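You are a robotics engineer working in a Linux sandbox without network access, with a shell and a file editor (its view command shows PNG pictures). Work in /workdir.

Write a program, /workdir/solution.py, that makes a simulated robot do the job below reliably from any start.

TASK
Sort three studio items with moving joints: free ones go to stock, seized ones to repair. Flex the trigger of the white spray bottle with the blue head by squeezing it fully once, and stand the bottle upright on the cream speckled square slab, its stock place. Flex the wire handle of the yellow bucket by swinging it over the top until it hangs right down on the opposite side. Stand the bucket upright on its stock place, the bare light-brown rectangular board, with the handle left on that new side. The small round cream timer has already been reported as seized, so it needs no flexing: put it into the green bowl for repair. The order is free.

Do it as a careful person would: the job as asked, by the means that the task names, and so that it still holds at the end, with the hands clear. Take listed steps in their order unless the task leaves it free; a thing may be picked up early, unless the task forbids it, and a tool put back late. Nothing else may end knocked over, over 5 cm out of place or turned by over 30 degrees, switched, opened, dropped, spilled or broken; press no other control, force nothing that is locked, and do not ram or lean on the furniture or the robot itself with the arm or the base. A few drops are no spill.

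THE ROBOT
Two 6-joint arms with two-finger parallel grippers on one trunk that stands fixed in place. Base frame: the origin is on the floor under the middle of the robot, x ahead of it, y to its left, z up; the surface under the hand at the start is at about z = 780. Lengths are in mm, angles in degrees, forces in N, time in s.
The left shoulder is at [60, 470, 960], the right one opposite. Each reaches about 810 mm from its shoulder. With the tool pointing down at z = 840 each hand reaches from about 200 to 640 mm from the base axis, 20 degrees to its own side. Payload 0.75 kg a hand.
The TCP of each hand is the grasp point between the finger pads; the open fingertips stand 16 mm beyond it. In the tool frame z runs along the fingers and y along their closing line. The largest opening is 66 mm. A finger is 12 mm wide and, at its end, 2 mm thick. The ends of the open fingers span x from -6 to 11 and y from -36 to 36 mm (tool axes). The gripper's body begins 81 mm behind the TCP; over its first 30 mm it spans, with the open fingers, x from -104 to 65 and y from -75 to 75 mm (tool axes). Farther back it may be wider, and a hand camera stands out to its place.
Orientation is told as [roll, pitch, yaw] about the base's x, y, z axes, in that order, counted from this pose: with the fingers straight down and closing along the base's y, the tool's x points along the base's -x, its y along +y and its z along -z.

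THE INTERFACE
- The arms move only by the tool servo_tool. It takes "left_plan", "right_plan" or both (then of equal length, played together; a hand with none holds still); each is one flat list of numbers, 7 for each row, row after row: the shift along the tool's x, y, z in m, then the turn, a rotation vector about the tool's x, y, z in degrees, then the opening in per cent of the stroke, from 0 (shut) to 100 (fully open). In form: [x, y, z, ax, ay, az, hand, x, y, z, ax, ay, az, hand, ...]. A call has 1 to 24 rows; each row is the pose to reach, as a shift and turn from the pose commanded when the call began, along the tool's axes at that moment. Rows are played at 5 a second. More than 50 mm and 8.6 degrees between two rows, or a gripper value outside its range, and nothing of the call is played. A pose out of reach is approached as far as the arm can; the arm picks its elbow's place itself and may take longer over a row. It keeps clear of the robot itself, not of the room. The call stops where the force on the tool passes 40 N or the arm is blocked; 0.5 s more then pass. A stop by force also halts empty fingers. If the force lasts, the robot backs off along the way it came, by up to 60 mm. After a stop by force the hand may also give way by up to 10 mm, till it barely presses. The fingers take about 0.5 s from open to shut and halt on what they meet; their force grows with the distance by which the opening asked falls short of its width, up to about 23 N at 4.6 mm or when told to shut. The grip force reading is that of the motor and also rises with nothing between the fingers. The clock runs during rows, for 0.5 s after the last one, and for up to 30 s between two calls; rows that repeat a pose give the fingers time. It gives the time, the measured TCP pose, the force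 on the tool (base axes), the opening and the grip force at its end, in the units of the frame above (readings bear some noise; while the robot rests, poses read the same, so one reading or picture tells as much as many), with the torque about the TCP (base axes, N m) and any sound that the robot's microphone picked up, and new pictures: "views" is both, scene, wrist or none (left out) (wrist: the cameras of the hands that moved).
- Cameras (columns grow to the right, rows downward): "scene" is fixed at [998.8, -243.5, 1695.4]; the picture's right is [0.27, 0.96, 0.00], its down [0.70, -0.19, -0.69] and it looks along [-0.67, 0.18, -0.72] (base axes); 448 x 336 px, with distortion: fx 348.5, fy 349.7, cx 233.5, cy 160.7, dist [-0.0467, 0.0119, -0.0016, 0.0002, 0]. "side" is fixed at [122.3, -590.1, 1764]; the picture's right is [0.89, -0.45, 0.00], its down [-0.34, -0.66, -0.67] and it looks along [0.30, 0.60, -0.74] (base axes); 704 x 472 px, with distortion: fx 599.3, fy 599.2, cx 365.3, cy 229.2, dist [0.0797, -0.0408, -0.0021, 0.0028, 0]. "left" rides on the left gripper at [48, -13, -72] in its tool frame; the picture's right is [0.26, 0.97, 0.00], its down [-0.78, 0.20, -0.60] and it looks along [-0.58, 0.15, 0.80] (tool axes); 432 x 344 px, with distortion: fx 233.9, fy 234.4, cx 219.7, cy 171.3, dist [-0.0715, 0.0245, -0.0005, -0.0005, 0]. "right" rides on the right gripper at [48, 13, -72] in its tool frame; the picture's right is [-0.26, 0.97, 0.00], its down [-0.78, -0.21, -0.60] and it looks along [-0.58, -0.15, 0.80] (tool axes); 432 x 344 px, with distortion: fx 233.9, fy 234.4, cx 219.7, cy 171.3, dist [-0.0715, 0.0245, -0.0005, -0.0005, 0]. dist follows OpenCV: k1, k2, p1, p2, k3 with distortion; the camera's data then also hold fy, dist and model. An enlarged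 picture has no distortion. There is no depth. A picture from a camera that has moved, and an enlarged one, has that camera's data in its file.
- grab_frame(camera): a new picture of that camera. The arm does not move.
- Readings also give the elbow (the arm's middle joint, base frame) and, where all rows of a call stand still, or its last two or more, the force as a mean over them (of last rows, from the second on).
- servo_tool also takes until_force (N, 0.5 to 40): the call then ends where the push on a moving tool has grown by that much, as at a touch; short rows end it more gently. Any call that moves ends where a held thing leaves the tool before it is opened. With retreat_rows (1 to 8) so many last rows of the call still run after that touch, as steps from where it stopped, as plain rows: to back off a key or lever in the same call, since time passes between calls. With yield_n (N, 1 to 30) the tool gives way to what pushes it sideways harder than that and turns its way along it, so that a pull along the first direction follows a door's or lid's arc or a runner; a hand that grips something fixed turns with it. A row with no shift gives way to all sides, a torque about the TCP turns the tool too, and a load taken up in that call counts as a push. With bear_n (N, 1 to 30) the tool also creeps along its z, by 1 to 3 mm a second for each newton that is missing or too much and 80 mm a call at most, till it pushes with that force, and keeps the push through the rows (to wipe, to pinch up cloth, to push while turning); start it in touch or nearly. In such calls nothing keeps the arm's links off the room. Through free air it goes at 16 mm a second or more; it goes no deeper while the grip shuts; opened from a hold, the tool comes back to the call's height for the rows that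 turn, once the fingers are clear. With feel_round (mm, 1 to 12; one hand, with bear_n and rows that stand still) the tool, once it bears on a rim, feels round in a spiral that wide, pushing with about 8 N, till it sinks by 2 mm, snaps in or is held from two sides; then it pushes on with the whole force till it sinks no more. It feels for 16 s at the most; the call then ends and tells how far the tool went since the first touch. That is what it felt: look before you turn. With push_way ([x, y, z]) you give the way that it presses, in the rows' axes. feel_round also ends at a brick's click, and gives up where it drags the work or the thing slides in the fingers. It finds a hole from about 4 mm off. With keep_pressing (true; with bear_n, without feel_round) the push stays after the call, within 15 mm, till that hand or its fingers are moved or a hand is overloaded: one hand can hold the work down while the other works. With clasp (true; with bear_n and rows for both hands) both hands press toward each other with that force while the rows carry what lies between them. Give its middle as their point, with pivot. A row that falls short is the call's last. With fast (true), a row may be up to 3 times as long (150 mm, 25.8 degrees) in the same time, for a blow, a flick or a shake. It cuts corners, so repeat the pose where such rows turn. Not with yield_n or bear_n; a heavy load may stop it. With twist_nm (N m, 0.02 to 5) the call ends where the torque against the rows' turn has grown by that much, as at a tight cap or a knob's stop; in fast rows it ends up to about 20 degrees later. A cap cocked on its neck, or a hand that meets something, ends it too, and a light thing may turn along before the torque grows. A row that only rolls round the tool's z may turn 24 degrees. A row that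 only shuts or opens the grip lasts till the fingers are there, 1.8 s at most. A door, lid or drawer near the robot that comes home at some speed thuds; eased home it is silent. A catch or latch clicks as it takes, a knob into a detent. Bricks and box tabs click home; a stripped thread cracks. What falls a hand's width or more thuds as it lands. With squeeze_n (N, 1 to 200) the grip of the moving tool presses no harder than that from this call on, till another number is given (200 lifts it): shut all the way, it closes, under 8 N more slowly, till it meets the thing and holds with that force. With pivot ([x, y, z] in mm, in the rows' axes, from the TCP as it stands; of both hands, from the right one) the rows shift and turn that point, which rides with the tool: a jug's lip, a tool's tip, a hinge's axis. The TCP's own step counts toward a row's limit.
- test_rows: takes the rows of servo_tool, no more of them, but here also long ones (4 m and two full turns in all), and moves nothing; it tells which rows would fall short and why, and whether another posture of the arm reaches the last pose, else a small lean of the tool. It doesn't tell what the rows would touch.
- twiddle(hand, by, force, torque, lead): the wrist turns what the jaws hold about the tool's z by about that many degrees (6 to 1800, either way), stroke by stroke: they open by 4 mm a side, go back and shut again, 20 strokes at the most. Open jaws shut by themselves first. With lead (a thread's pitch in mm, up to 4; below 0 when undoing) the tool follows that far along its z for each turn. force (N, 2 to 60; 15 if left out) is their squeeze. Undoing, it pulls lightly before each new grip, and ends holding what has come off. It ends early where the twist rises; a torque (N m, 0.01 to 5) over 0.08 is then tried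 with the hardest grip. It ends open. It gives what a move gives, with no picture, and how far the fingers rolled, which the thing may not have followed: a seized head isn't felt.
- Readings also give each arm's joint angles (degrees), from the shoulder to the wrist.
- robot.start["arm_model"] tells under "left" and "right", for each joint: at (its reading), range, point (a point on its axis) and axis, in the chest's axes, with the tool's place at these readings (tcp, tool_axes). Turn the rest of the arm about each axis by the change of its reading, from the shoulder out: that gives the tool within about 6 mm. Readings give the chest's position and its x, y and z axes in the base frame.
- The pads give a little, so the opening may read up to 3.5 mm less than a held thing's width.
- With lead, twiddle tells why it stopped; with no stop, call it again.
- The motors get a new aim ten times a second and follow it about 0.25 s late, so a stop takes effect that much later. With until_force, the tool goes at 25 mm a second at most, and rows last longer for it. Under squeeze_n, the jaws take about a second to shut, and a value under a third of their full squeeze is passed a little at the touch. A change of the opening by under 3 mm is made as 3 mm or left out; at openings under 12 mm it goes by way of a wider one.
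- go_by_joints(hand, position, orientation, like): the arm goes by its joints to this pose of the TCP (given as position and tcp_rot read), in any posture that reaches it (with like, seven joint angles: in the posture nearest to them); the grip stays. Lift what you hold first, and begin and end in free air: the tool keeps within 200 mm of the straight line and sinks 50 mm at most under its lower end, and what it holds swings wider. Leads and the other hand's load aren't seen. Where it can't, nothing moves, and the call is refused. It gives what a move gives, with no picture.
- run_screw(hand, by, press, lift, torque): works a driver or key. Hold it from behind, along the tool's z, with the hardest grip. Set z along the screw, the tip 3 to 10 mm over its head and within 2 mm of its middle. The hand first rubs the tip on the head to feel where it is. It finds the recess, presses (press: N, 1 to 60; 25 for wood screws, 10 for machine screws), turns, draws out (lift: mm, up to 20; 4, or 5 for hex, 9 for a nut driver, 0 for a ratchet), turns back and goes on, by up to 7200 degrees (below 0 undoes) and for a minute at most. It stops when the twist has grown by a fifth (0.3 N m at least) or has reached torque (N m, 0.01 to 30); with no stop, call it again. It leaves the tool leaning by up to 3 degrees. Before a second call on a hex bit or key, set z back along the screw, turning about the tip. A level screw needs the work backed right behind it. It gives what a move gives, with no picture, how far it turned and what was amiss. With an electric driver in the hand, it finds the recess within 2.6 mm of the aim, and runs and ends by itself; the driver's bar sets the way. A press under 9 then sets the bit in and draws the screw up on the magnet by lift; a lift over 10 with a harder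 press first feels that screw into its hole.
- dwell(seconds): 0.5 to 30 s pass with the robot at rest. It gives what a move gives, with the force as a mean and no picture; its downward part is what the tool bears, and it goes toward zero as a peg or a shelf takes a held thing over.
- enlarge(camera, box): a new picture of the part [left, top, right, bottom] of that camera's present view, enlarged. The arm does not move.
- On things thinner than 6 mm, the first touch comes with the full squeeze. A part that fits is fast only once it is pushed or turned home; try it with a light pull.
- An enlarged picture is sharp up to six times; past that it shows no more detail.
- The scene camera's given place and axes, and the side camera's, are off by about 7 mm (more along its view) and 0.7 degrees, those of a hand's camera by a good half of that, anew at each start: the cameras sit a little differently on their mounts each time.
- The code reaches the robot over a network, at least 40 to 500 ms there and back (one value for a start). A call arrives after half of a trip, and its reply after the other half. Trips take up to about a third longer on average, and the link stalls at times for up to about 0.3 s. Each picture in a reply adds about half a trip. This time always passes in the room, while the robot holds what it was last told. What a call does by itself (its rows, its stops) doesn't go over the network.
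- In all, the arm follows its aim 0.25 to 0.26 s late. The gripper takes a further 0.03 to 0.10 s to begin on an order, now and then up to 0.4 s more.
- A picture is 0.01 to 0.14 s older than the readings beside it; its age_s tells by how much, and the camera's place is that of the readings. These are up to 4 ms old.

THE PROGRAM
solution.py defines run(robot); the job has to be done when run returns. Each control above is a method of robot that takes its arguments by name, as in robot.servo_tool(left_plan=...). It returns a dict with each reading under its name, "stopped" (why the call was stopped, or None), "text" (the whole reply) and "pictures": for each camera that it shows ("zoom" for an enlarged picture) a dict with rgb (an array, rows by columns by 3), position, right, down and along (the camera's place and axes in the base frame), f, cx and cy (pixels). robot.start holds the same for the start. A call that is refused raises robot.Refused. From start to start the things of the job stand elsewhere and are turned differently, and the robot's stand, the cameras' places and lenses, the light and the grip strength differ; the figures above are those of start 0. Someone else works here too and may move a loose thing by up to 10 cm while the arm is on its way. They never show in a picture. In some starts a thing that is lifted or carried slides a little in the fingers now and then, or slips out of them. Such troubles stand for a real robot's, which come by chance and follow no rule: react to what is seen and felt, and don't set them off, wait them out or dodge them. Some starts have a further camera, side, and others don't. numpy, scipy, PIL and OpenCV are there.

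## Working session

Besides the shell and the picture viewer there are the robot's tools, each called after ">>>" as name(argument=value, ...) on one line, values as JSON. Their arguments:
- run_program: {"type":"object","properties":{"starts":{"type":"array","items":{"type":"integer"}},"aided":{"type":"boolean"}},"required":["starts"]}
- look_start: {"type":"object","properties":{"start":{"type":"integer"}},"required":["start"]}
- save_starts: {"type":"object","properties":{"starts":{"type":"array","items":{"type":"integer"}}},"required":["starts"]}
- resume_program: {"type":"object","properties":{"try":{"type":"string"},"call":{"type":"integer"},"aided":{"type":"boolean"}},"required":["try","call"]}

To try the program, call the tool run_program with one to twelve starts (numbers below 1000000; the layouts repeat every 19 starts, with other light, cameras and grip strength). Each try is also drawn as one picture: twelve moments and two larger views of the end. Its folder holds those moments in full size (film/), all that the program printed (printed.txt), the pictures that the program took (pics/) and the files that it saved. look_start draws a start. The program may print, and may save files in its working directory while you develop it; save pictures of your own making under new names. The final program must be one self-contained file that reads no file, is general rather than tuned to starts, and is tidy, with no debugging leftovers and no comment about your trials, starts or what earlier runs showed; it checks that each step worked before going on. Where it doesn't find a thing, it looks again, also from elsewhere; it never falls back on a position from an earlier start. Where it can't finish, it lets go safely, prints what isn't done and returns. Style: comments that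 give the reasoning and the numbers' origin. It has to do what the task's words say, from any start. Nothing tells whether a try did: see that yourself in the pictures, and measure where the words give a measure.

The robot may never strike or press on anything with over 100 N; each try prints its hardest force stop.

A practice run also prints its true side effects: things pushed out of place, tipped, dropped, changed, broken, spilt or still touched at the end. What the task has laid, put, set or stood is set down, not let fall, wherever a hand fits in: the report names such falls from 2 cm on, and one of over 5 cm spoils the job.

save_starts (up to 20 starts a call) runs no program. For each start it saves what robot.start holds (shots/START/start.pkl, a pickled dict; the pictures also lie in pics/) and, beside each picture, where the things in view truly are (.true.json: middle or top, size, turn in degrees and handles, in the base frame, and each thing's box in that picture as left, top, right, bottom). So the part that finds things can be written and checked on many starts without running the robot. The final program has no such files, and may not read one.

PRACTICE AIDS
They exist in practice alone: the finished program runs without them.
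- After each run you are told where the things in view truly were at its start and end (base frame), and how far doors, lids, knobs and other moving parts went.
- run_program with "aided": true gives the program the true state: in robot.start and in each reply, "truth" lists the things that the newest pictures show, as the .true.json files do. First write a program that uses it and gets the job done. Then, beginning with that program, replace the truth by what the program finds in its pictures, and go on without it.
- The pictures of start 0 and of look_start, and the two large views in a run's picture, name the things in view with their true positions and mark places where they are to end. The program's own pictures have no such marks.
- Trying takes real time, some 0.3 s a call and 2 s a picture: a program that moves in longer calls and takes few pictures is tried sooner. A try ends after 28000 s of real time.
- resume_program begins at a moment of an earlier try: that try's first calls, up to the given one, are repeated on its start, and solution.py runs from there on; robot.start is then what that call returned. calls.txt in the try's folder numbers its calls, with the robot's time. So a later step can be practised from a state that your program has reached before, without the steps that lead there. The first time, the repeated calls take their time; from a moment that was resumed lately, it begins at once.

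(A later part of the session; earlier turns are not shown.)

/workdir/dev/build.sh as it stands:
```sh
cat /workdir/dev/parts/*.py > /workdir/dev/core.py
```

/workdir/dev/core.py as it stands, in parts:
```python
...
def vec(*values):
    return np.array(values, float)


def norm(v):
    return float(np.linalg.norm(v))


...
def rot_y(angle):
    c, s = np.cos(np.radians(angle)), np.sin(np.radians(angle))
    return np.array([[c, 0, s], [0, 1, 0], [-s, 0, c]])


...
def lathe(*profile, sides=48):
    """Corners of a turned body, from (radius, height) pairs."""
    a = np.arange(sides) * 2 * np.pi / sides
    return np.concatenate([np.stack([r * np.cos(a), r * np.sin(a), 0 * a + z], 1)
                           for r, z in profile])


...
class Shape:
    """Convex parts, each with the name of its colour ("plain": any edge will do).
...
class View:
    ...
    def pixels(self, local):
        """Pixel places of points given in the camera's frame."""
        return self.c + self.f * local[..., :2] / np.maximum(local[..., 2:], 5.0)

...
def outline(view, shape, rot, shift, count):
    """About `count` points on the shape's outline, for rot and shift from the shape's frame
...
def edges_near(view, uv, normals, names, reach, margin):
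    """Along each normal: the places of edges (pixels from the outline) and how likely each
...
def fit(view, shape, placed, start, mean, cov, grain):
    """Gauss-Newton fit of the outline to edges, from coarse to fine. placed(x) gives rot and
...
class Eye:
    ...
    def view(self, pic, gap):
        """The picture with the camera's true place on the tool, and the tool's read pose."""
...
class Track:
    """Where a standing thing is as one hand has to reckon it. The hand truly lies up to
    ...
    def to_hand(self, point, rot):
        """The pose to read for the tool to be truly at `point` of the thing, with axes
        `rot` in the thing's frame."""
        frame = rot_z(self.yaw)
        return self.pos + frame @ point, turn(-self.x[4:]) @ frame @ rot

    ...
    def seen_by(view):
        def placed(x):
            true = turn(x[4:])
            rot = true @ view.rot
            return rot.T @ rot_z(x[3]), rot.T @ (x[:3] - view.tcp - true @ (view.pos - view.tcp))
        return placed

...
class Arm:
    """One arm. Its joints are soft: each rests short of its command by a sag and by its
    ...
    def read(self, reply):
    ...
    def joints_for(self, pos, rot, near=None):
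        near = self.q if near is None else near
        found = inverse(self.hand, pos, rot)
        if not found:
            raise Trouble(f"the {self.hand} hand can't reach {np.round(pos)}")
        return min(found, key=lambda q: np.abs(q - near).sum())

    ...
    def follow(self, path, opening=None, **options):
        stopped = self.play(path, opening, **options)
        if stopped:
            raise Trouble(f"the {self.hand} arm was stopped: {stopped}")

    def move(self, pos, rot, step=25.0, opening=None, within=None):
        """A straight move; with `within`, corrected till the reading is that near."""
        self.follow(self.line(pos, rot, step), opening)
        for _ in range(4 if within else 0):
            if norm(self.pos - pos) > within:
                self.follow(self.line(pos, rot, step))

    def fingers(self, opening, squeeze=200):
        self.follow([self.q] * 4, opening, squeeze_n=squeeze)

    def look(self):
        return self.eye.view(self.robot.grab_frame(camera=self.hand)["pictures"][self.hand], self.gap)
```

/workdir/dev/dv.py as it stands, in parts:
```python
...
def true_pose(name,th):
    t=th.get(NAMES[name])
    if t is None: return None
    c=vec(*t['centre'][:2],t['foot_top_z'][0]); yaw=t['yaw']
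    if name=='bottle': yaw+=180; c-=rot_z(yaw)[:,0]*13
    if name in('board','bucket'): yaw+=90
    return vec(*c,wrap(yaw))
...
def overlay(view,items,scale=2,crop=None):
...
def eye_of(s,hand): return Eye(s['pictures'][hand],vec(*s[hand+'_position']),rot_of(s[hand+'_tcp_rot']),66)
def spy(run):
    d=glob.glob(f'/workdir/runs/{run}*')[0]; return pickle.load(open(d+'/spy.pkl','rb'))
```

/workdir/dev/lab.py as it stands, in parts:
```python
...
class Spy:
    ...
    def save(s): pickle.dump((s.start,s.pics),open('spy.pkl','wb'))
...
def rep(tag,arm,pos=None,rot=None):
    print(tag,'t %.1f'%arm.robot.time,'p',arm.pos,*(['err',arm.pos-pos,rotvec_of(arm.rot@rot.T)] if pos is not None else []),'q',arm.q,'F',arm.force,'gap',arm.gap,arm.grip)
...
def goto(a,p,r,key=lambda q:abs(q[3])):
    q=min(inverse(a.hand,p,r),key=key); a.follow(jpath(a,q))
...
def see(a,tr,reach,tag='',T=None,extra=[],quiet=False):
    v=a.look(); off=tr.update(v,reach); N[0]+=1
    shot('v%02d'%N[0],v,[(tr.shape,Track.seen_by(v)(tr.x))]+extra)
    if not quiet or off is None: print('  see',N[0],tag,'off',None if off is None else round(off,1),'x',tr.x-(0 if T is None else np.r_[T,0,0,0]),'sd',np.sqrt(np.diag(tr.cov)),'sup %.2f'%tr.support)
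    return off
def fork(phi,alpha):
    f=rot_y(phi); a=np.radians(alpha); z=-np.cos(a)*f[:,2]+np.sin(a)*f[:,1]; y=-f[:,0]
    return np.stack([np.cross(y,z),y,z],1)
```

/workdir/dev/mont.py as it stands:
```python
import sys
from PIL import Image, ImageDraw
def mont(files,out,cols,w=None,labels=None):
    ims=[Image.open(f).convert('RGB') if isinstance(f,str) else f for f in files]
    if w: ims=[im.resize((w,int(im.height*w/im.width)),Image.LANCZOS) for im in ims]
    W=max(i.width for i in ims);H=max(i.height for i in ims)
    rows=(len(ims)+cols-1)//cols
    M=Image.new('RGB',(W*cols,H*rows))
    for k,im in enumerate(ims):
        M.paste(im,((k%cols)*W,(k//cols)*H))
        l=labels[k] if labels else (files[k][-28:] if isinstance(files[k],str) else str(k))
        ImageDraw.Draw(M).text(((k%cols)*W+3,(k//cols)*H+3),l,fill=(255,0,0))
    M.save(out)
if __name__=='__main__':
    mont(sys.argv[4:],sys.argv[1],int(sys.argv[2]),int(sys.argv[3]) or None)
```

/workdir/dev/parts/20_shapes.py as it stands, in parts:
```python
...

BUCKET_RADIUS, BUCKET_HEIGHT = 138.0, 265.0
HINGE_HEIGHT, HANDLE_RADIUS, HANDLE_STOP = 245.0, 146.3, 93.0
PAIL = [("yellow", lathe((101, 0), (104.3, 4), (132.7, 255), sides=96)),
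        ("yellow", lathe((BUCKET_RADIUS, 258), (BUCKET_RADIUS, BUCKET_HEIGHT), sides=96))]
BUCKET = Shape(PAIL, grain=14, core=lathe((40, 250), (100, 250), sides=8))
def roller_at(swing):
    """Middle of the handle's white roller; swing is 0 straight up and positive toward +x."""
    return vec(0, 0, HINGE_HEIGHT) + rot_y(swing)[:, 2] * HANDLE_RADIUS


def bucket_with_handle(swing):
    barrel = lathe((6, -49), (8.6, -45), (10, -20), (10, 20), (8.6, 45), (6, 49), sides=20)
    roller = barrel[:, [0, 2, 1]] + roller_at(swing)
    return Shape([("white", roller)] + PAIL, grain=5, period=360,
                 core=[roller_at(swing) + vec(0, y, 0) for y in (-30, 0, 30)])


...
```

>>> run_program(starts=[0], aided=true)

```text
start 0: the program ran to its end; ended at 20 s after 16 calls; force stops 0; side effects: none; picture: runs/013_start0/film.png
truly, at the start (base frame, mm): kitchen timer middle [304.0, 220.0, 797.0], turned 9.0 degrees; scrap bowl middle [324.0, 389.0, 806.0], turned 92.0 degrees; reclaim bucket handle middle [347.0, -240.0, 1018.0], turned to 93.0 degrees (shut 93.0, open -93.0); trigger of the water sprayer middle [570.0, 92.0, 939.0], turned to -0.0 degrees (shut 0.0, open 22.0); water sprayer middle [570.0, 63.0, 882.0], turned -90.0 degrees; kiln shelf middle [531.0, 311.0, 785.0], turned -85.0 degrees; reclaim bucket middle [480.0, -240.0, 912.0], turned -90.0 degrees; spare board middle [400.0, 20.0, 783.0], turned -90.0 degrees; dial middle [304.0, 220.0, 828.0], turned to 0.0 degrees (shut 0.0, open 355.0)
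truly, at the end (base frame, mm): kitchen timer middle [304.0, 220.0, 797.0], turned 9.0 degrees; scrap bowl middle [324.0, 389.0, 806.0], turned 92.0 degrees; reclaim bucket handle middle [347.0, -240.0, 1018.0], turned to 93.0 degrees (shut 93.0, open -93.0); trigger of the water sprayer middle [570.0, 92.0, 939.0], turned to -0.0 degrees (shut 0.0, open 22.0); water sprayer middle [570.0, 63.0, 882.0], turned -90.0 degrees; kiln shelf middle [531.0, 311.0, 785.0], turned -85.0 degrees; reclaim bucket middle [480.0, -240.0, 912.0], turned -90.0 degrees; spare board middle [400.0, 20.0, 783.0], turned -90.0 degrees; dial middle [304.0, 220.0, 828.0], turned to 0.0 degrees (shut 0.0, open 355.0)
truly, parts that move: reclaim bucket handle turns from 93 (shut) to -93 (open) degrees: 93 at the start, 93 to 93 on the way, 93 at the end; trigger of the water sprayer turns from 0 (shut) to 22 (open) degrees: -0 at the start, -0 to -0 on the way, -0 at the end; dial turns from 0 (shut) to 355 (open) degrees: 0 at the start, 0 to 0 on the way, 0 at the end
[ 480. -240.  780.    0.]
 t 4.1 p [ 212.8 -229.9 1126.6] err [-1.1  0.1 -0.7] [-0.1  0.3  0.2] q [ 85.6  -6.5  98.3 -45.7 110.5  -2.2] F [ 1.4 -0.3  4.3] gap 66.0 0.0
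  see 1  off 11.6 x [ 2.9 10.3  4.3 -0.1  1.6  0.5 -0.5] sd [0.8 8.7 0.9 1.9 0.3 0.2 1.8] sup 0.70
 t 6.5 p [ 218.9 -210.6 1070.8] err [ 2.1 -1.3 -0.8] [-0.3 -0.  -0.2] q [ 91.    1.8 110.7 -58.3 105.9  19.7] F [1.  0.9 5.8] gap 66.0 0.0
  see 2  off 4.3 x [ 0.2 13.6  4.9 -0.   1.7  0.4 -0.2] sd [0.9 8.5 0.4 1.9 0.2 0.1 1.9] sup 0.79
 t 8.8 p [ 214.9 -205.4 1023.1] err [0.8 0.9 0.8] [ 0.1 -0.1 -0.1] q [ 94.3  15.7 119.6 -69.1 110.9  47.6] F [2.  1.3 4.6] gap 66.0 0.0
  see 3  off 7.2 x [ 6.8 11.1  3.5 -1.   2.4 -0.  -0.1] sd [ 2.1 10.1  1.3  2.2  0.3  0.5  2.1] sup 0.56
 t 10.9 p [ 260.5 -215.9 1018.9] err [-0.4 -0.9 -2. ] [-0.1 -0.   0.2] q [ 86.5  15.2 121.6 -74.2 105.9  46.6] F [-1.4 11.7 -6.8] gap 66.0 0.1
  see 4  off 3.3 x [ 3.7 10.   3.6 -1.3  2.   0.2 -0.3] sd [1.3 7.5 0.7 1.9 0.3 0.5 1.9] sup 0.52
 t 13.0 p [ 287.6 -216.1 1022. ] err [-0.3 -0.6  1.1] [0.2 0.  0. ] q [ 82.   15.2 120.7 -77.6 103.1  45.5] F [ -3.5 -10.8   2.9] gap 66.0 0.0
  see 5  off 3.5 x [ 0.5 11.4  3.3 -1.1  1.8  0.3 -0.3] sd [1.2 6.  0.5 1.7 0.3 0.5 1.8] sup 0.64
 t 14.9 p [ 299.7 -223.4 1019.3] err [ 0.2  1.8 -1.4] [-0.5  0.3 -0.3] q [ 79.8  14.9 121.9 -78.9 101.6  45.6] F [ 0.1 12.5 -6.3] gap 66.0 0.1
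  see 6  off 1.2 x [-0.5 10.8  3.3 -1.2  1.8  0.1 -0.5] sd [1.  5.4 0.3 1.7 0.3 0.5 1.7] sup 0.64
 t 17.2 p [ 253.9 -214.1  983. ] err [0.2 0.3 2.4] [ 0.7 -0.4  0.3] q [ 86.6  28.5 122.4 -77.1 113.6  66.4] F [ 0.9 -9.3  5.6] gap 66.0 0.1
  see 7  off 2.1 x [-1.7 11.4  1.6 -1.2  1.4 -0.5 -0.5] sd [1.8 7.5 0.8 2.  0.5 0.6 1.9] sup 0.56
 t 19.9 p [ 253.  -183.7 1014.9] err [-0.2  0.  -4. ] [-0.5  0.3  0.2] q [ 84.4  26.3 103.  -66.6 116.8  42.8] F [-1.3 -7.8 -1.6] gap 66.0 0.0
  see 8  off 2.7 x [-0.4  9.1  2.5  2.1  1.5 -0.  -0.6] sd [2.3 8.6 0.8 2.2 0.3 0.4 2.1] sup 0.63
```

```bash
cd /workdir; python3 dev/mont.py dev/m.png 3 640 runs/013_start0/v*.png
```

```text
(no output)
```

View /workdir/dev/m.png

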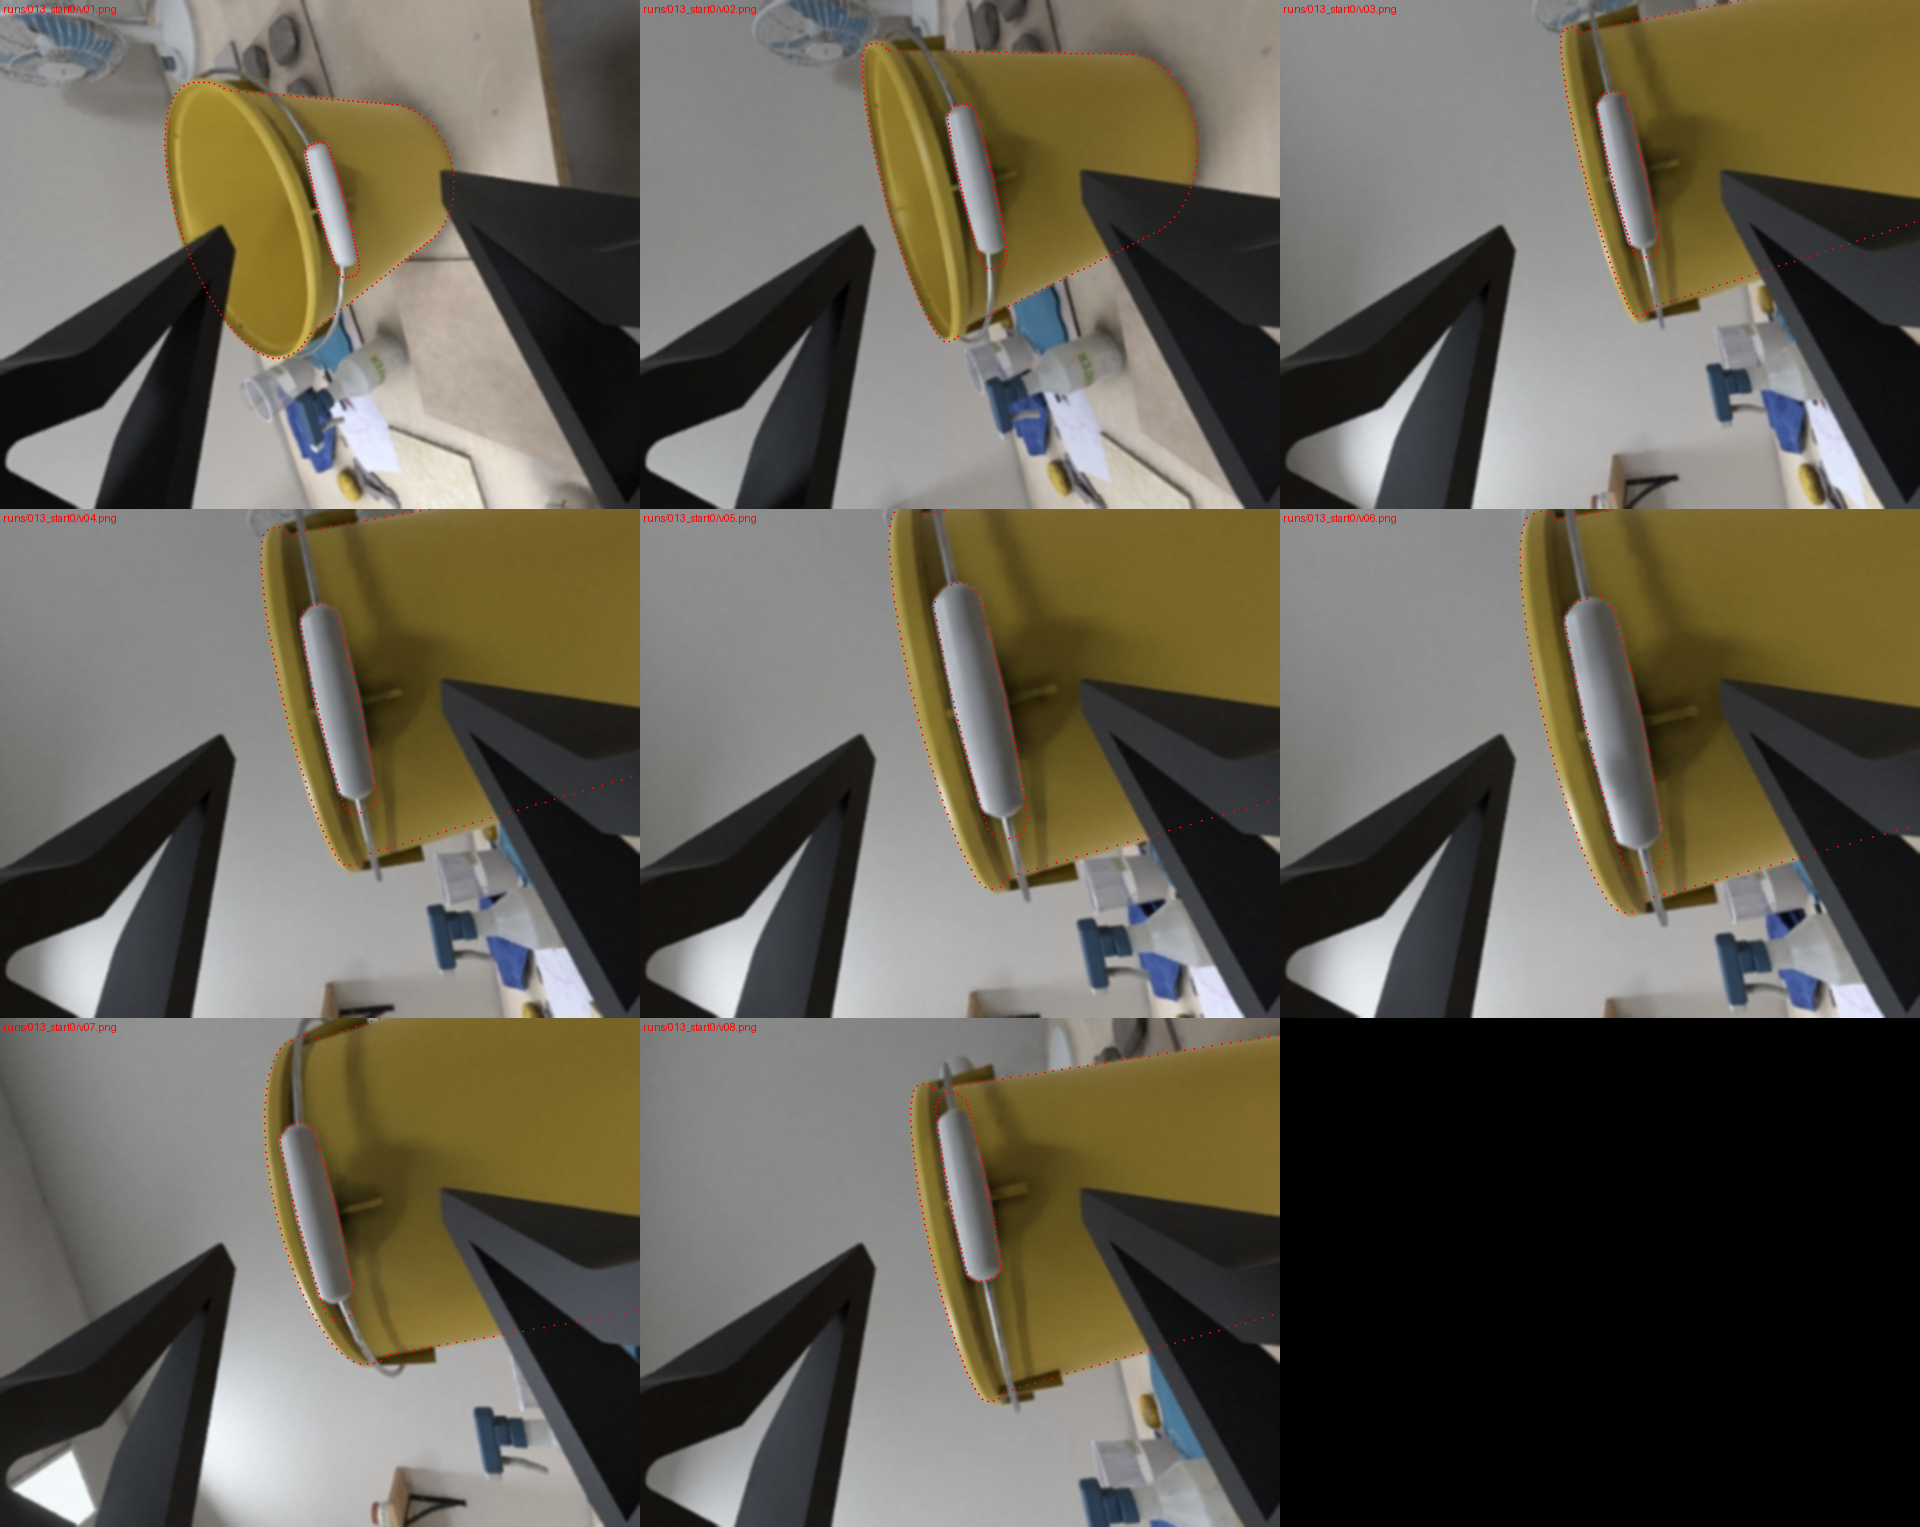

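```bash
cd /workdir/dev; cat > joint.py <<'E'
from dv import *
from scipy.optimize import least_squares
np.set_printoptions(precision=2)
def sdist(view,corners,rot,shift,pts):
    uv=view.pixels(corners@rot.T+shift); h=uv[cv2.convexHull(uv.astype(np.float32),returnPoints=False)[:,0]]
    side=np.roll(h,-1,0)-h; n=side[:,::-1]*(1,-1)/(np.linalg.norm(side,axis=1)[:,None]+1e-9)
    return (pts@n.T-np.sum(h*n,1)).max(1)
def joint(build,th0,sd0,views,xs,reaches=(8,5,3,2),xsd=(10,10,10,3,3,3,3)):
    th=np.array(th0,float); xs=np.array(xs); x0=xs.copy(); n=len(th)
    for reach in reaches:
        shape=build(th); obs=[]
        for v,x in zip(views,xs):
            rot,shift=Track.seen_by(v)(x); pts,nn,names=outline(v,shape,rot,shift,400); uv=v.pixels(pts@rot.T+shift)
            place,w=edges_near(v,uv,nn,names,reach+2,3); w=w*np.exp(-place**2/(2*reach**2)); j=w.argmax(1); ok=w.max(1)>.25
            D=np.array([np.abs(sdist(v,c,rot,shift,uv)) for _,c in shape.parts]); part=D.argmin(0); e=uv+place[np.arange(len(j)),j][:,None]*nn
            obs.append([e[ok&(part==k)] for k in range(len(shape.parts))])
        def res(z):
            shape=build(z[:n]); X=z[n:].reshape(-1,7); r=[(z[:n]-th0)/sd0,((X-x0)/xsd).ravel()]
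            for v,x,o in zip(views,X,obs):
                rot,shift=Track.seen_by(v)(x); r+=[sdist(v,c,rot,shift,p)/1.0 for (_,c),p in zip(shape.parts,o) if len(p)]
            return np.concatenate(r)
        sol=least_squares(res,np.r_[th,xs.ravel()],loss='soft_l1',f_scale=.5,max_nfev=8,diff_step=None); th=sol.x[:n]; xs=sol.x[n:].reshape(-1,7); r=sol.fun[n+xs.size:]
        print(th,len(r),np.percentile(abs(r),[50,90]))
    return th,xs
E
cat > m_bucket.py <<'E'
from joint import *
def build(t):
    L,r0,r1,r2,hr,hz,rr,z0,rw,rb,l1=t
    barrel=lathe((r2,-L),(r1,-L+l1),(r0,-L/3),(r0,L/3),(r1,L-l1),(r2,L),sides=20); c=vec(-hr,0,hz)
    return Shape([("white",barrel[:,[0,2,1]]+c),("yellow",lathe((rb-3.3,0),(rb,4),(rw,255),sides=96)),("yellow",lathe((rr,z0),(rr,263),(rr-1.5,265),sides=96))],grain=5,period=360,core=[c+vec(0,y,0) for y in(-30,0,30)])
t0=np.array([45,10,8.6,6,146.1,237.3,138,258,132.7,104.3,4]); views=[];xs=[]
for run,idx in(('013',range(8)),('012',(3,4,6,7))):
    st,pics=spy(run); eye=eye_of(st,'right'); T=true_pose('bucket',pics[0][5]); x=np.r_[T+[1,11,3.5,-.5],1.8,.3,-.3]
    for i in idx:
        v=eye.view(pics[i][3]['right'],66); xx,_,sup=fit(v,build(t0),Track.seen_by(v),x,x,np.diag([8,8,5,1,1.5,1.5,1.5])**2,6); views.append(v); xs.append(xx); print(xx-np.r_[T,0,0,0],sup)
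th,xs=joint(build,t0,np.array([5,2,2,3,1,2,.3,6,3,3,2]),views,xs)
print(xs-np.r_[T,0,0,0])
mont([overlay(v,[(build(th),Track.seen_by(v)(x))],2) for v,x in list(zip(views,xs))[1::2]],'m.png',3,640)
E
time python3 m_bucket.py
```

```text
[ 1.9   4.85  4.77  0.32  1.01  0.54 -1.13] 0.7563501872344917
[-0.32  7.58  5.05  0.22  1.48  0.41 -1.35] 0.8445269190092322
[-2.06  8.88  2.68  0.1   1.73  0.33 -1.25] 0.6774195749092814
[-2.08  9.28  2.86 -0.01  1.83  0.4  -1.14] 0.6694175867874333
[-0.79  8.94  2.92  0.08  1.95  0.7  -1.34] 0.6969665181978385
[ 0.54  8.39  3.35 -0.33  1.87  0.34 -0.39] 0.6926780041663744
[-2.3   8.98  0.38  0.01  1.98  0.14 -1.14] 0.6255449850884588
[-2.55  7.64  2.1   0.17  1.61  0.11 -1.24] 0.692820580446693
[-2.79  7.53  3.24 -0.35  1.62 -0.58 -0.3 ] 0.2957651333697334
[-5.49  8.99  3.19 -0.35  1.69  0.96 -0.45] 0.5051320504625315
[-5.4   8.07  3.69  0.19  2.04  0.43 -1.3 ] 0.44285434225111614
[-1.03  7.97  5.49 -0.05  2.41  2.03 -0.96] 0.5666048538081421
[ 44.44  10.23   8.81   4.41 145.66 238.2  138.01 254.62 133.98 102.08   3.98] 1890 [0.3  2.31]
[ 44.49  10.25   8.83   4.36 145.03 238.28 137.91 250.47 133.39 102.49   4.06] 1856 [0.27 1.97]
[ 44.5   10.26   8.87   4.53 144.83 237.73 138.04 249.54 132.85 102.62   4.08] 1838 [0.22 1.06]
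[ 44.7   10.32   8.92   4.6  144.16 237.5  138.04 248.26 132.64 103.15   4.03] 1792 [0.16 0.48]
[[-0.27  5.22  4.25  0.45  1.38  0.66 -1.41]
 [-2.16  7.5   4.52  0.35  1.52  0.53 -1.39]
 [-3.22  8.71  3.07  0.28  1.84  0.03 -1.31]
 [-3.25  8.91  3.16  0.29  1.94  0.   -1.28]
 [-3.08  8.84  3.18  0.24  2.02 -0.02 -1.42]
 [-2.73  8.98  3.13  0.32  2.05 -0.08 -1.21]
 [-4.6   8.88  2.08  0.03  1.9  -1.19 -1.05]
 [-3.21  7.79  2.3   0.2   1.7  -0.17 -1.26]
 [-4.31  7.86  4.64 -0.33  2.24 -2.71 -0.47]
 [-3.81  8.92  3.46 -0.62  1.72  1.1  -0.14]
 [-4.64  9.36  3.56  0.08  2.52  0.43 -1.66]
 [ 0.22  8.31  3.24  0.36  2.15  2.4  -1.52]]
real	0m9.292s
user	0m11.896s
sys	0m0.219s
```

View /workdir/dev/m.png

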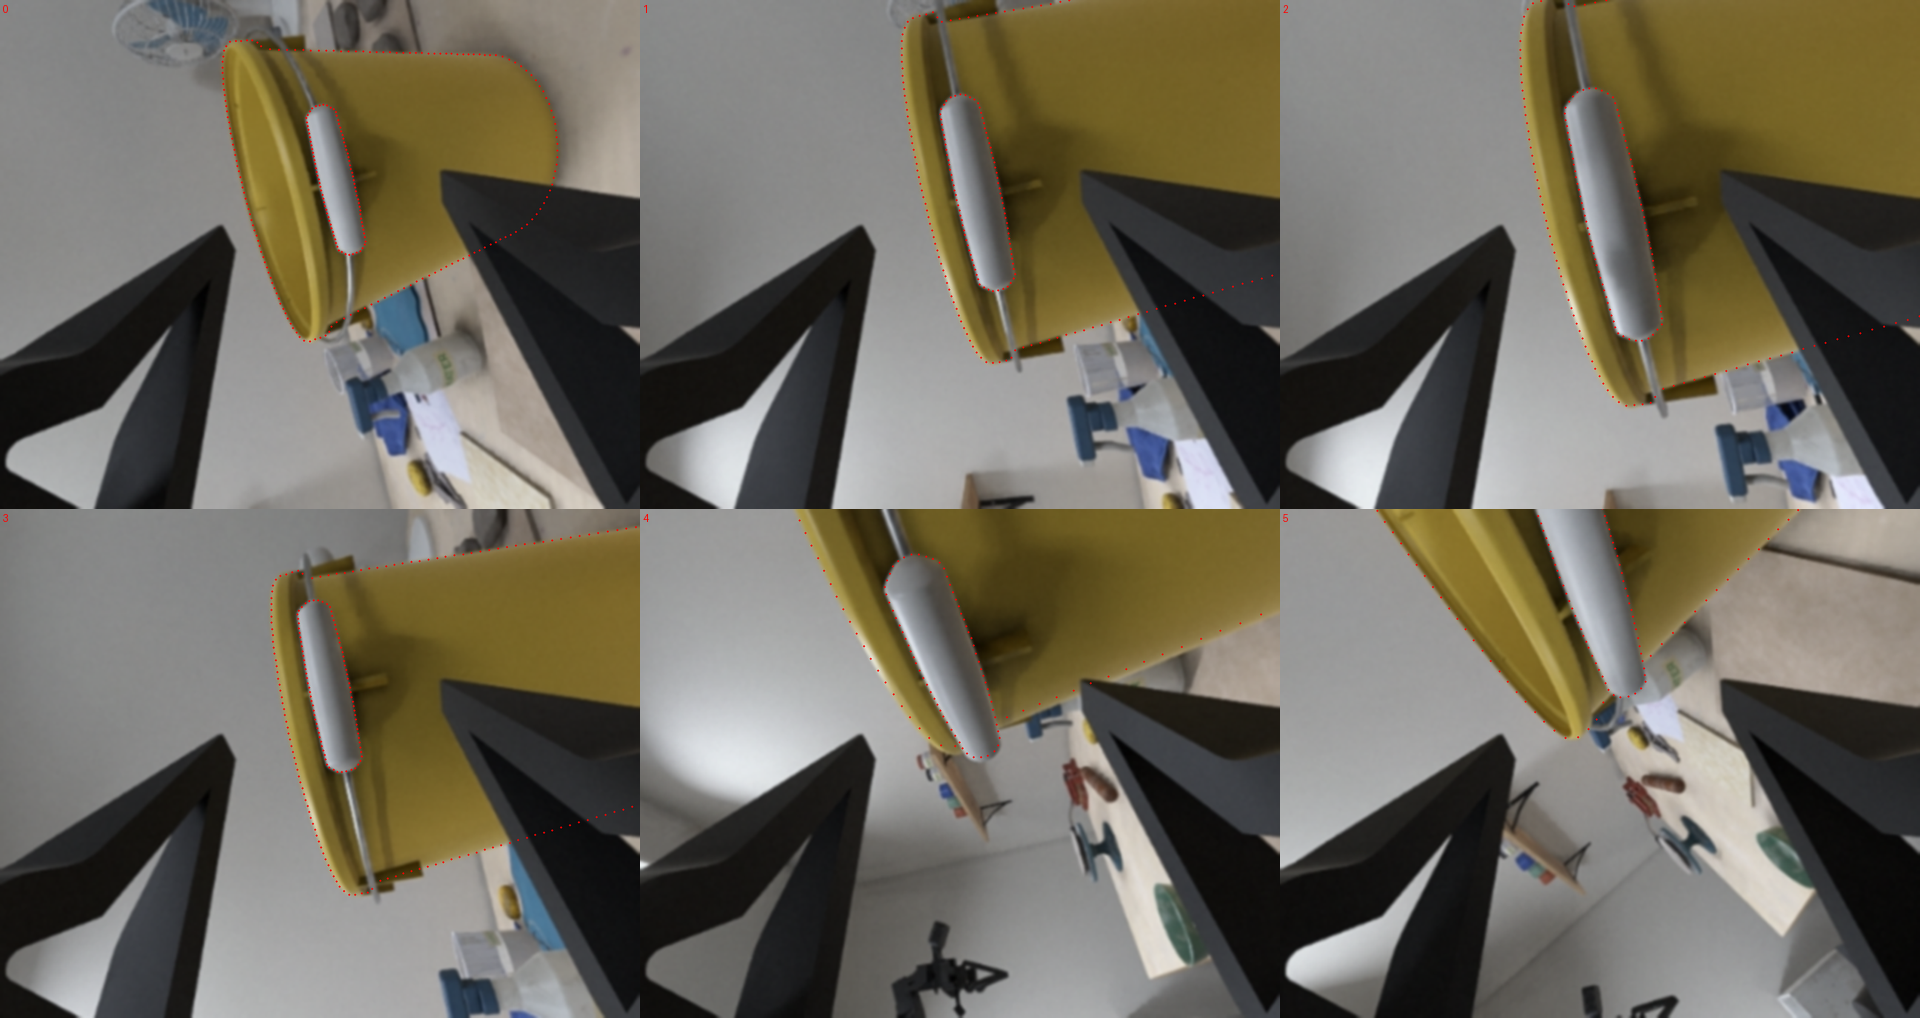

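```bash
cd /workdir/dev; python3 - <<'E'
s=open('m_bucket.py').read()
s=s.replace("t0=np.array([45,10,8.6,6,146.1,237.3,138,258,132.7,104.3,4])","t0=np.array([45,10.4,9,4.6,146.1,237.3,138,248,132.7,103.3,4])").replace("np.array([5,2,2,3,1,2,.3,6,3,3,2]),views,xs)","np.array([5,2,2,3,.02,.3,3,6,3,3,2]),views,xs,reaches=(5,3,2,2,2,2))")
open('m_bucket.py','w').write(s)
E
python3 m_bucket.py | tail -18
```

```text
[ 44.5   10.25   8.84   4.39 146.1  237.64 138.23 248.28 132.9  103.34   4.05] 1867 [0.22 1.48]
[ 44.51  10.27   8.86   4.46 146.1  237.47 138.57 248.44 133.03 103.48   4.05] 1834 [0.19 0.86]
[ 44.54  10.27   8.88   4.51 146.1  237.25 138.68 248.17 133.   103.71   4.04] 1784 [0.15 0.55]
[ 44.56  10.29   8.89   4.59 146.1  237.21 138.77 248.33 133.09 103.77   4.02] 1781 [0.15 0.51]
[ 44.63  10.3    8.9    4.53 146.1  237.18 138.77 248.31 133.13 103.82   4.02] 1768 [0.15 0.48]
[ 44.63  10.29   8.89   4.54 146.1  237.18 138.76 248.35 133.16 103.79   4.05] 1775 [0.14 0.47]
[[ 2.17  5.22  5.17  0.5   1.37  0.39 -1.43]
 [-0.64  7.31  5.43  0.34  1.52  0.33 -1.45]
 [-1.65  8.62  3.82  0.22  1.8  -0.18 -1.31]
 [-1.78  8.61  3.57  0.21  1.91 -0.09 -1.37]
 [-1.51  8.51  3.49  0.15  2.03 -0.05 -1.54]
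 [-1.08  8.84  3.33  0.34  2.07  0.07 -1.4 ]
 [-3.05  8.73  1.5   0.06  2.05 -0.73 -1.16]
 [-1.51  8.2   2.79  0.18  1.61 -0.26 -1.06]
 [-2.35  6.71  5.22 -1.12  1.29 -3.24  2.15]
 [-2.11  9.59  3.48 -0.29  1.69  1.45 -0.18]
 [-3.57  9.77  3.44  0.33  2.13  0.93 -1.51]
 [ 1.86  9.3   3.88  0.62  2.16  2.24 -1.4 ]]
```

```bash
cd /workdir/dev; python3 - <<'E'
s=open('parts/20_shapes.py').read()
s=s.replace('''PAIL = [("yellow", lathe((101, 0), (104.3, 4), (132.7, 255), sides=96)),
        ("yellow", lathe((BUCKET_RADIUS, 258), (BUCKET_RADIUS, BUCKET_HEIGHT), sides=96))]''','''PAIL = [("yellow", lathe((100.5, 0), (103.8, 4), (133.1, 255), sides=96)),
        ("yellow", lathe((BUCKET_RADIUS, 248), (BUCKET_RADIUS, 263), (137, BUCKET_HEIGHT), sides=96))]''').replace("BUCKET_RADIUS, BUCKET_HEIGHT = 138.0","BUCKET_RADIUS, BUCKET_HEIGHT = 138.6")
s=s.replace("barrel = lathe((6, -49), (8.6, -45), (10, -20), (10, 20), (8.6, 45), (6, 49), sides=20)","barrel = lathe(*[(r, s * y) for r, y in ((4.6, 44.7), (8.9, 40.7), (10.3, 15)) for s in (-1, 1)],\n                   sides=20)")
open('parts/20_shapes.py','w').write(s)
E
sh build.sh; cat > ../solution.py <<'E'
import sys; sys.path.insert(0,'/workdir/dev')
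from lab import *
def run(robot):
    R=Spy(robot)
    def tell():
        b=R.th['reclaim bucket']; print('     swing',-R.th['reclaim bucket handle']['now'],b['centre'],b['yaw'],b['tilt'],'F',a.force,'gap',a.gap,a.grip,'q',a.q)
    def pose(sw,phi,al,deep):
        r=fork(phi,al); return tr.to_hand(roller_at(sw)-deep*rot_y(phi)[:,2]*(deep<10)+r[:,2]*(deep*(deep>=10)-16)-4.15*r[:,0],r)
    def arc(items):
        path=[a.q]
        for it in items: path.append(a.joints_for(*pose(*it),path[-1]))
        a.follow(path[1:])
    try:
        a=Arm(R,'right'); T=true_pose('bucket',R.th)
        tr=Track(bucket_with_handle(-93),T); G=roller_at(-93)
        goto(a,*tr.to_hand(G+(-120,20,70),fork(-60,-20))); see(a,tr,40,T=T)
        for d in (-60,-25,-12):
            a.move(*pose(-93,-90,-20,d),opening=44,within=1.5); see(a,tr,15,T=T)
        a.move(*pose(-93,-90,-20,3.5),step=6,within=1.2); see(a,tr,8,T=T); tell()
        a.fingers(0,4); a.look(); tell()
        for s0,s1 in ((-93,-85),(-85,-77),(-77,-65)):
            arc([(s,s+3,-20,3.5) for s in np.linspace(s0,s1,5)[1:]]); a.look(); tell()
        a.fingers(30); a.look(); tell()
        a.move(*pose(-65,-62,-20,22),step=6); a.look(); tell()
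        al=lambda s:-20+(s+65)*65/65
        for s0,s1 in ((-65,-45),(-45,-20),(-20,0)):
            arc([(s,s+3,al(s),22) for s in np.linspace(s0,s1,8)[1:]]); a.look(); tell()
        a.fingers(66); R.dwell(seconds=2); a.look(); tell()
        a.fingers(30); a.fingers(0); a.look(); tell()
        p=a.pos+[0,0,40]; r=a.rot; a.move(p,r,step=6); rep('up',a,p,r); a.look(); tell()
    finally: R.save()
E
```

```text
(no output)
```

>>> run_program(starts=[0], aided=true)

```text
start 0: the program ran to its end; ended at 48 s after 37 calls; force stops 0; side effects: none; picture: runs/014_start0/film.png
truly, at the start (base frame, mm): kitchen timer middle [304.0, 220.0, 797.0], turned 9.0 degrees; scrap bowl middle [324.0, 389.0, 806.0], turned 92.0 degrees; reclaim bucket handle middle [347.0, -240.0, 1018.0], turned to 93.0 degrees (shut 93.0, open -93.0); trigger of the water sprayer middle [570.0, 92.0, 939.0], turned to -0.0 degrees (shut 0.0, open 22.0); water sprayer middle [570.0, 63.0, 882.0], turned -90.0 degrees; kiln shelf middle [531.0, 311.0, 785.0], turned -85.0 degrees; reclaim bucket middle [480.0, -240.0, 912.0], turned -90.0 degrees; spare board middle [400.0, 20.0, 783.0], turned -90.0 degrees; dial middle [304.0, 220.0, 828.0], turned to 0.0 degrees (shut 0.0, open 355.0)
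truly, at the end (base frame, mm): kitchen timer middle [304.0, 220.0, 797.0], turned 9.0 degrees; scrap bowl middle [324.0, 389.0, 806.0], turned 92.0 degrees; reclaim bucket handle middle [340.0, -234.0, 1018.0], turned to 93.0 degrees (shut 93.0, open -93.0); trigger of the water sprayer middle [570.0, 92.0, 939.0], turned to -0.0 degrees (shut 0.0, open 22.0); water sprayer middle [570.0, 63.0, 882.0], turned -90.0 degrees; kiln shelf middle [531.0, 311.0, 785.0], turned -85.0 degrees; reclaim bucket middle [469.0, -266.0, 912.0], turned -104.0 degrees; spare board middle [400.0, 20.0, 783.0], turned -90.0 degrees; dial middle [304.0, 220.0, 828.0], turned to 0.0 degrees (shut 0.0, open 355.0)
truly, parts that move: reclaim bucket handle turns from 93 (shut) to -93 (open) degrees: 93 at the start, 72.3 to 93 on the way, 93 at the end; trigger of the water sprayer turns from 0 (shut) to 22 (open) degrees: -0 at the start, -0 to -0 on the way, -0 at the end; dial turns from 0 (shut) to 355 (open) degrees: 0 at the start, 0 to 0 on the way, 0 at the end
  see 1  off 10.6 x [-0.   9.   5.6  0.8  1.4  0.6 -0.9] sd [0.8 8.7 0.5 1.9 0.2 0.1 1.9] sup 0.87
  see 2  off 4.0 x [-1.7 11.5  2.9  0.9  2.   0.4 -0.9] sd [1.2 7.1 0.8 1.9 0.3 0.6 1.9] sup 0.72
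  see 3  off 0.6 x [-1.4 11.   2.9  0.8  2.1  0.7 -1. ] sd [0.9 5.6 0.4 1.7 0.3 0.5 1.8] sup 0.71
  see 4  off 0.4 x [-1.1 11.2  3.   0.9  2.2  0.8 -1. ] sd [0.8 5.1 0.3 1.7 0.3 0.5 1.7] sup 0.70
  see 5  off 0.6 x [-0.8 10.7  3.2  0.8  2.3  1.  -1.1] sd [0.7 4.5 0.2 1.6 0.3 0.5 1.7] sup 0.71
     swing -93.0 [480.0, -240.0, 912.0] -90.0 0 F [-3.2 -9.4  2.9] gap 44.0 0.1 q [ 76.9  12.  126.5 -87.1  94.4  46.9]
     swing -93.0 [480.0, -240.0, 912.0] -90.0 0 F [-1.5 -3.2  0.4] gap 20.5 3.7 q [ 76.8  12.3 126.4 -87.5  94.3  46.9]
     swing -91.1 [475.0, -241.0, 917.0] -89.0 3 F [ -1.4   1.4 -11.5] gap 20.5 3.0 q [ 76.4   5.8 124.3 -82.   90.   35.2]
     swing -91.1 [464.0, -240.0, 926.0] -89.0 8 F [ -0.1   1.6 -11.2] gap 20.5 3.3 q [ 75.3   0.4 119.7 -76.3  87.2  22.9]
     swing -90.9 [454.0, -238.0, 937.0] -90.0 17 F [-1.3  1.7 -9.5] gap 20.5 3.1 q [ 71.1  -2.9 109.4 -65.9  85.2   3.8]
     swing -92.1 [454.0, -238.0, 937.0] -90.0 17 F [ 0.7  4.7 -5.9] gap 30.4 0.7 q [ 71.   -3.2 109.1 -65.8  85.2   3.5]
     swing -93.0 [461.0, -239.0, 939.0] -90.0 20 F [-1.8  1.4  6.2] gap 30.4 0.1 q [ 68.2  -3.1 110.6 -66.6  82.2   4.2]
     swing -87.2 [480.0, -236.0, 940.0] -93.0 21 F [ 0.1  1.9 -6.1] gap 30.4 0.7 q [ 53.5  -9.7  98.7 -36.9  67.7 -32.4]
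     swing -72.3 [491.0, -232.0, 944.0] -94.0 25 F [-13.3  -4.9 -11.5] gap 30.4 0.8 q [ 27.6   1.7  72.2  13.2  80.3 -67.8]
     swing -93.0 [469.0, -266.0, 912.0] -104.0 0 F [-20.3  -3.9 -12.4] gap 30.4 0.1 q [ 14.8  20.2  50.3  42.1  97.3 -66.2]
     swing -93.0 [469.0, -266.0, 912.0] -104.0 0 F [-18.8  -4.1 -10.8] gap 66.0 0.2 q [ 14.8  20.5  49.9  42.1  97.5 -66.1]
     swing -93.0 [469.0, -266.0, 912.0] -104.0 0 F [-16.7  -4.4 -10.8] gap 0.0 18.1 q [ 14.7  20.6  49.6  42.1  97.6 -66.1]
up t 48.1 p [ 478.9 -222.2 1213.8] err [-0.4  0.2 -0.4] [ 0.2 -0.1 -0.3] q [ 14.8  26.7  31.2  43.9 106.3 -57.4] F [-22.6  -4.5 -16.1] gap 0.0 18.4
     swing -93.0 [469.0, -266.0, 912.0] -104.0 0 F [-22.6  -4.5 -16.1] gap 0.0 18.4 q [ 14.8  26.7  31.2  43.9 106.3 -57.4]
```

```bash
cd /workdir/dev; cat > v_raw.py <<'E'
from dv import *
import sys
st,pics=spy(sys.argv[1]); cam=sys.argv[2]; P=[p for p in pics if cam in p[3]]; idx=[int(a) for a in sys.argv[4:]] or range(len(P))
mont([Image.fromarray(P[i][3][cam]['rgb']) for i in idx],'m.png',int(sys.argv[3]),1920//int(sys.argv[3]),labels=['%d call %d'%(i,P[i][0]) for i in idx])
E
python3 v_raw.py 014 right 3 4 5 6 7 8 10 11 12 13
```

```text
(no output)
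```

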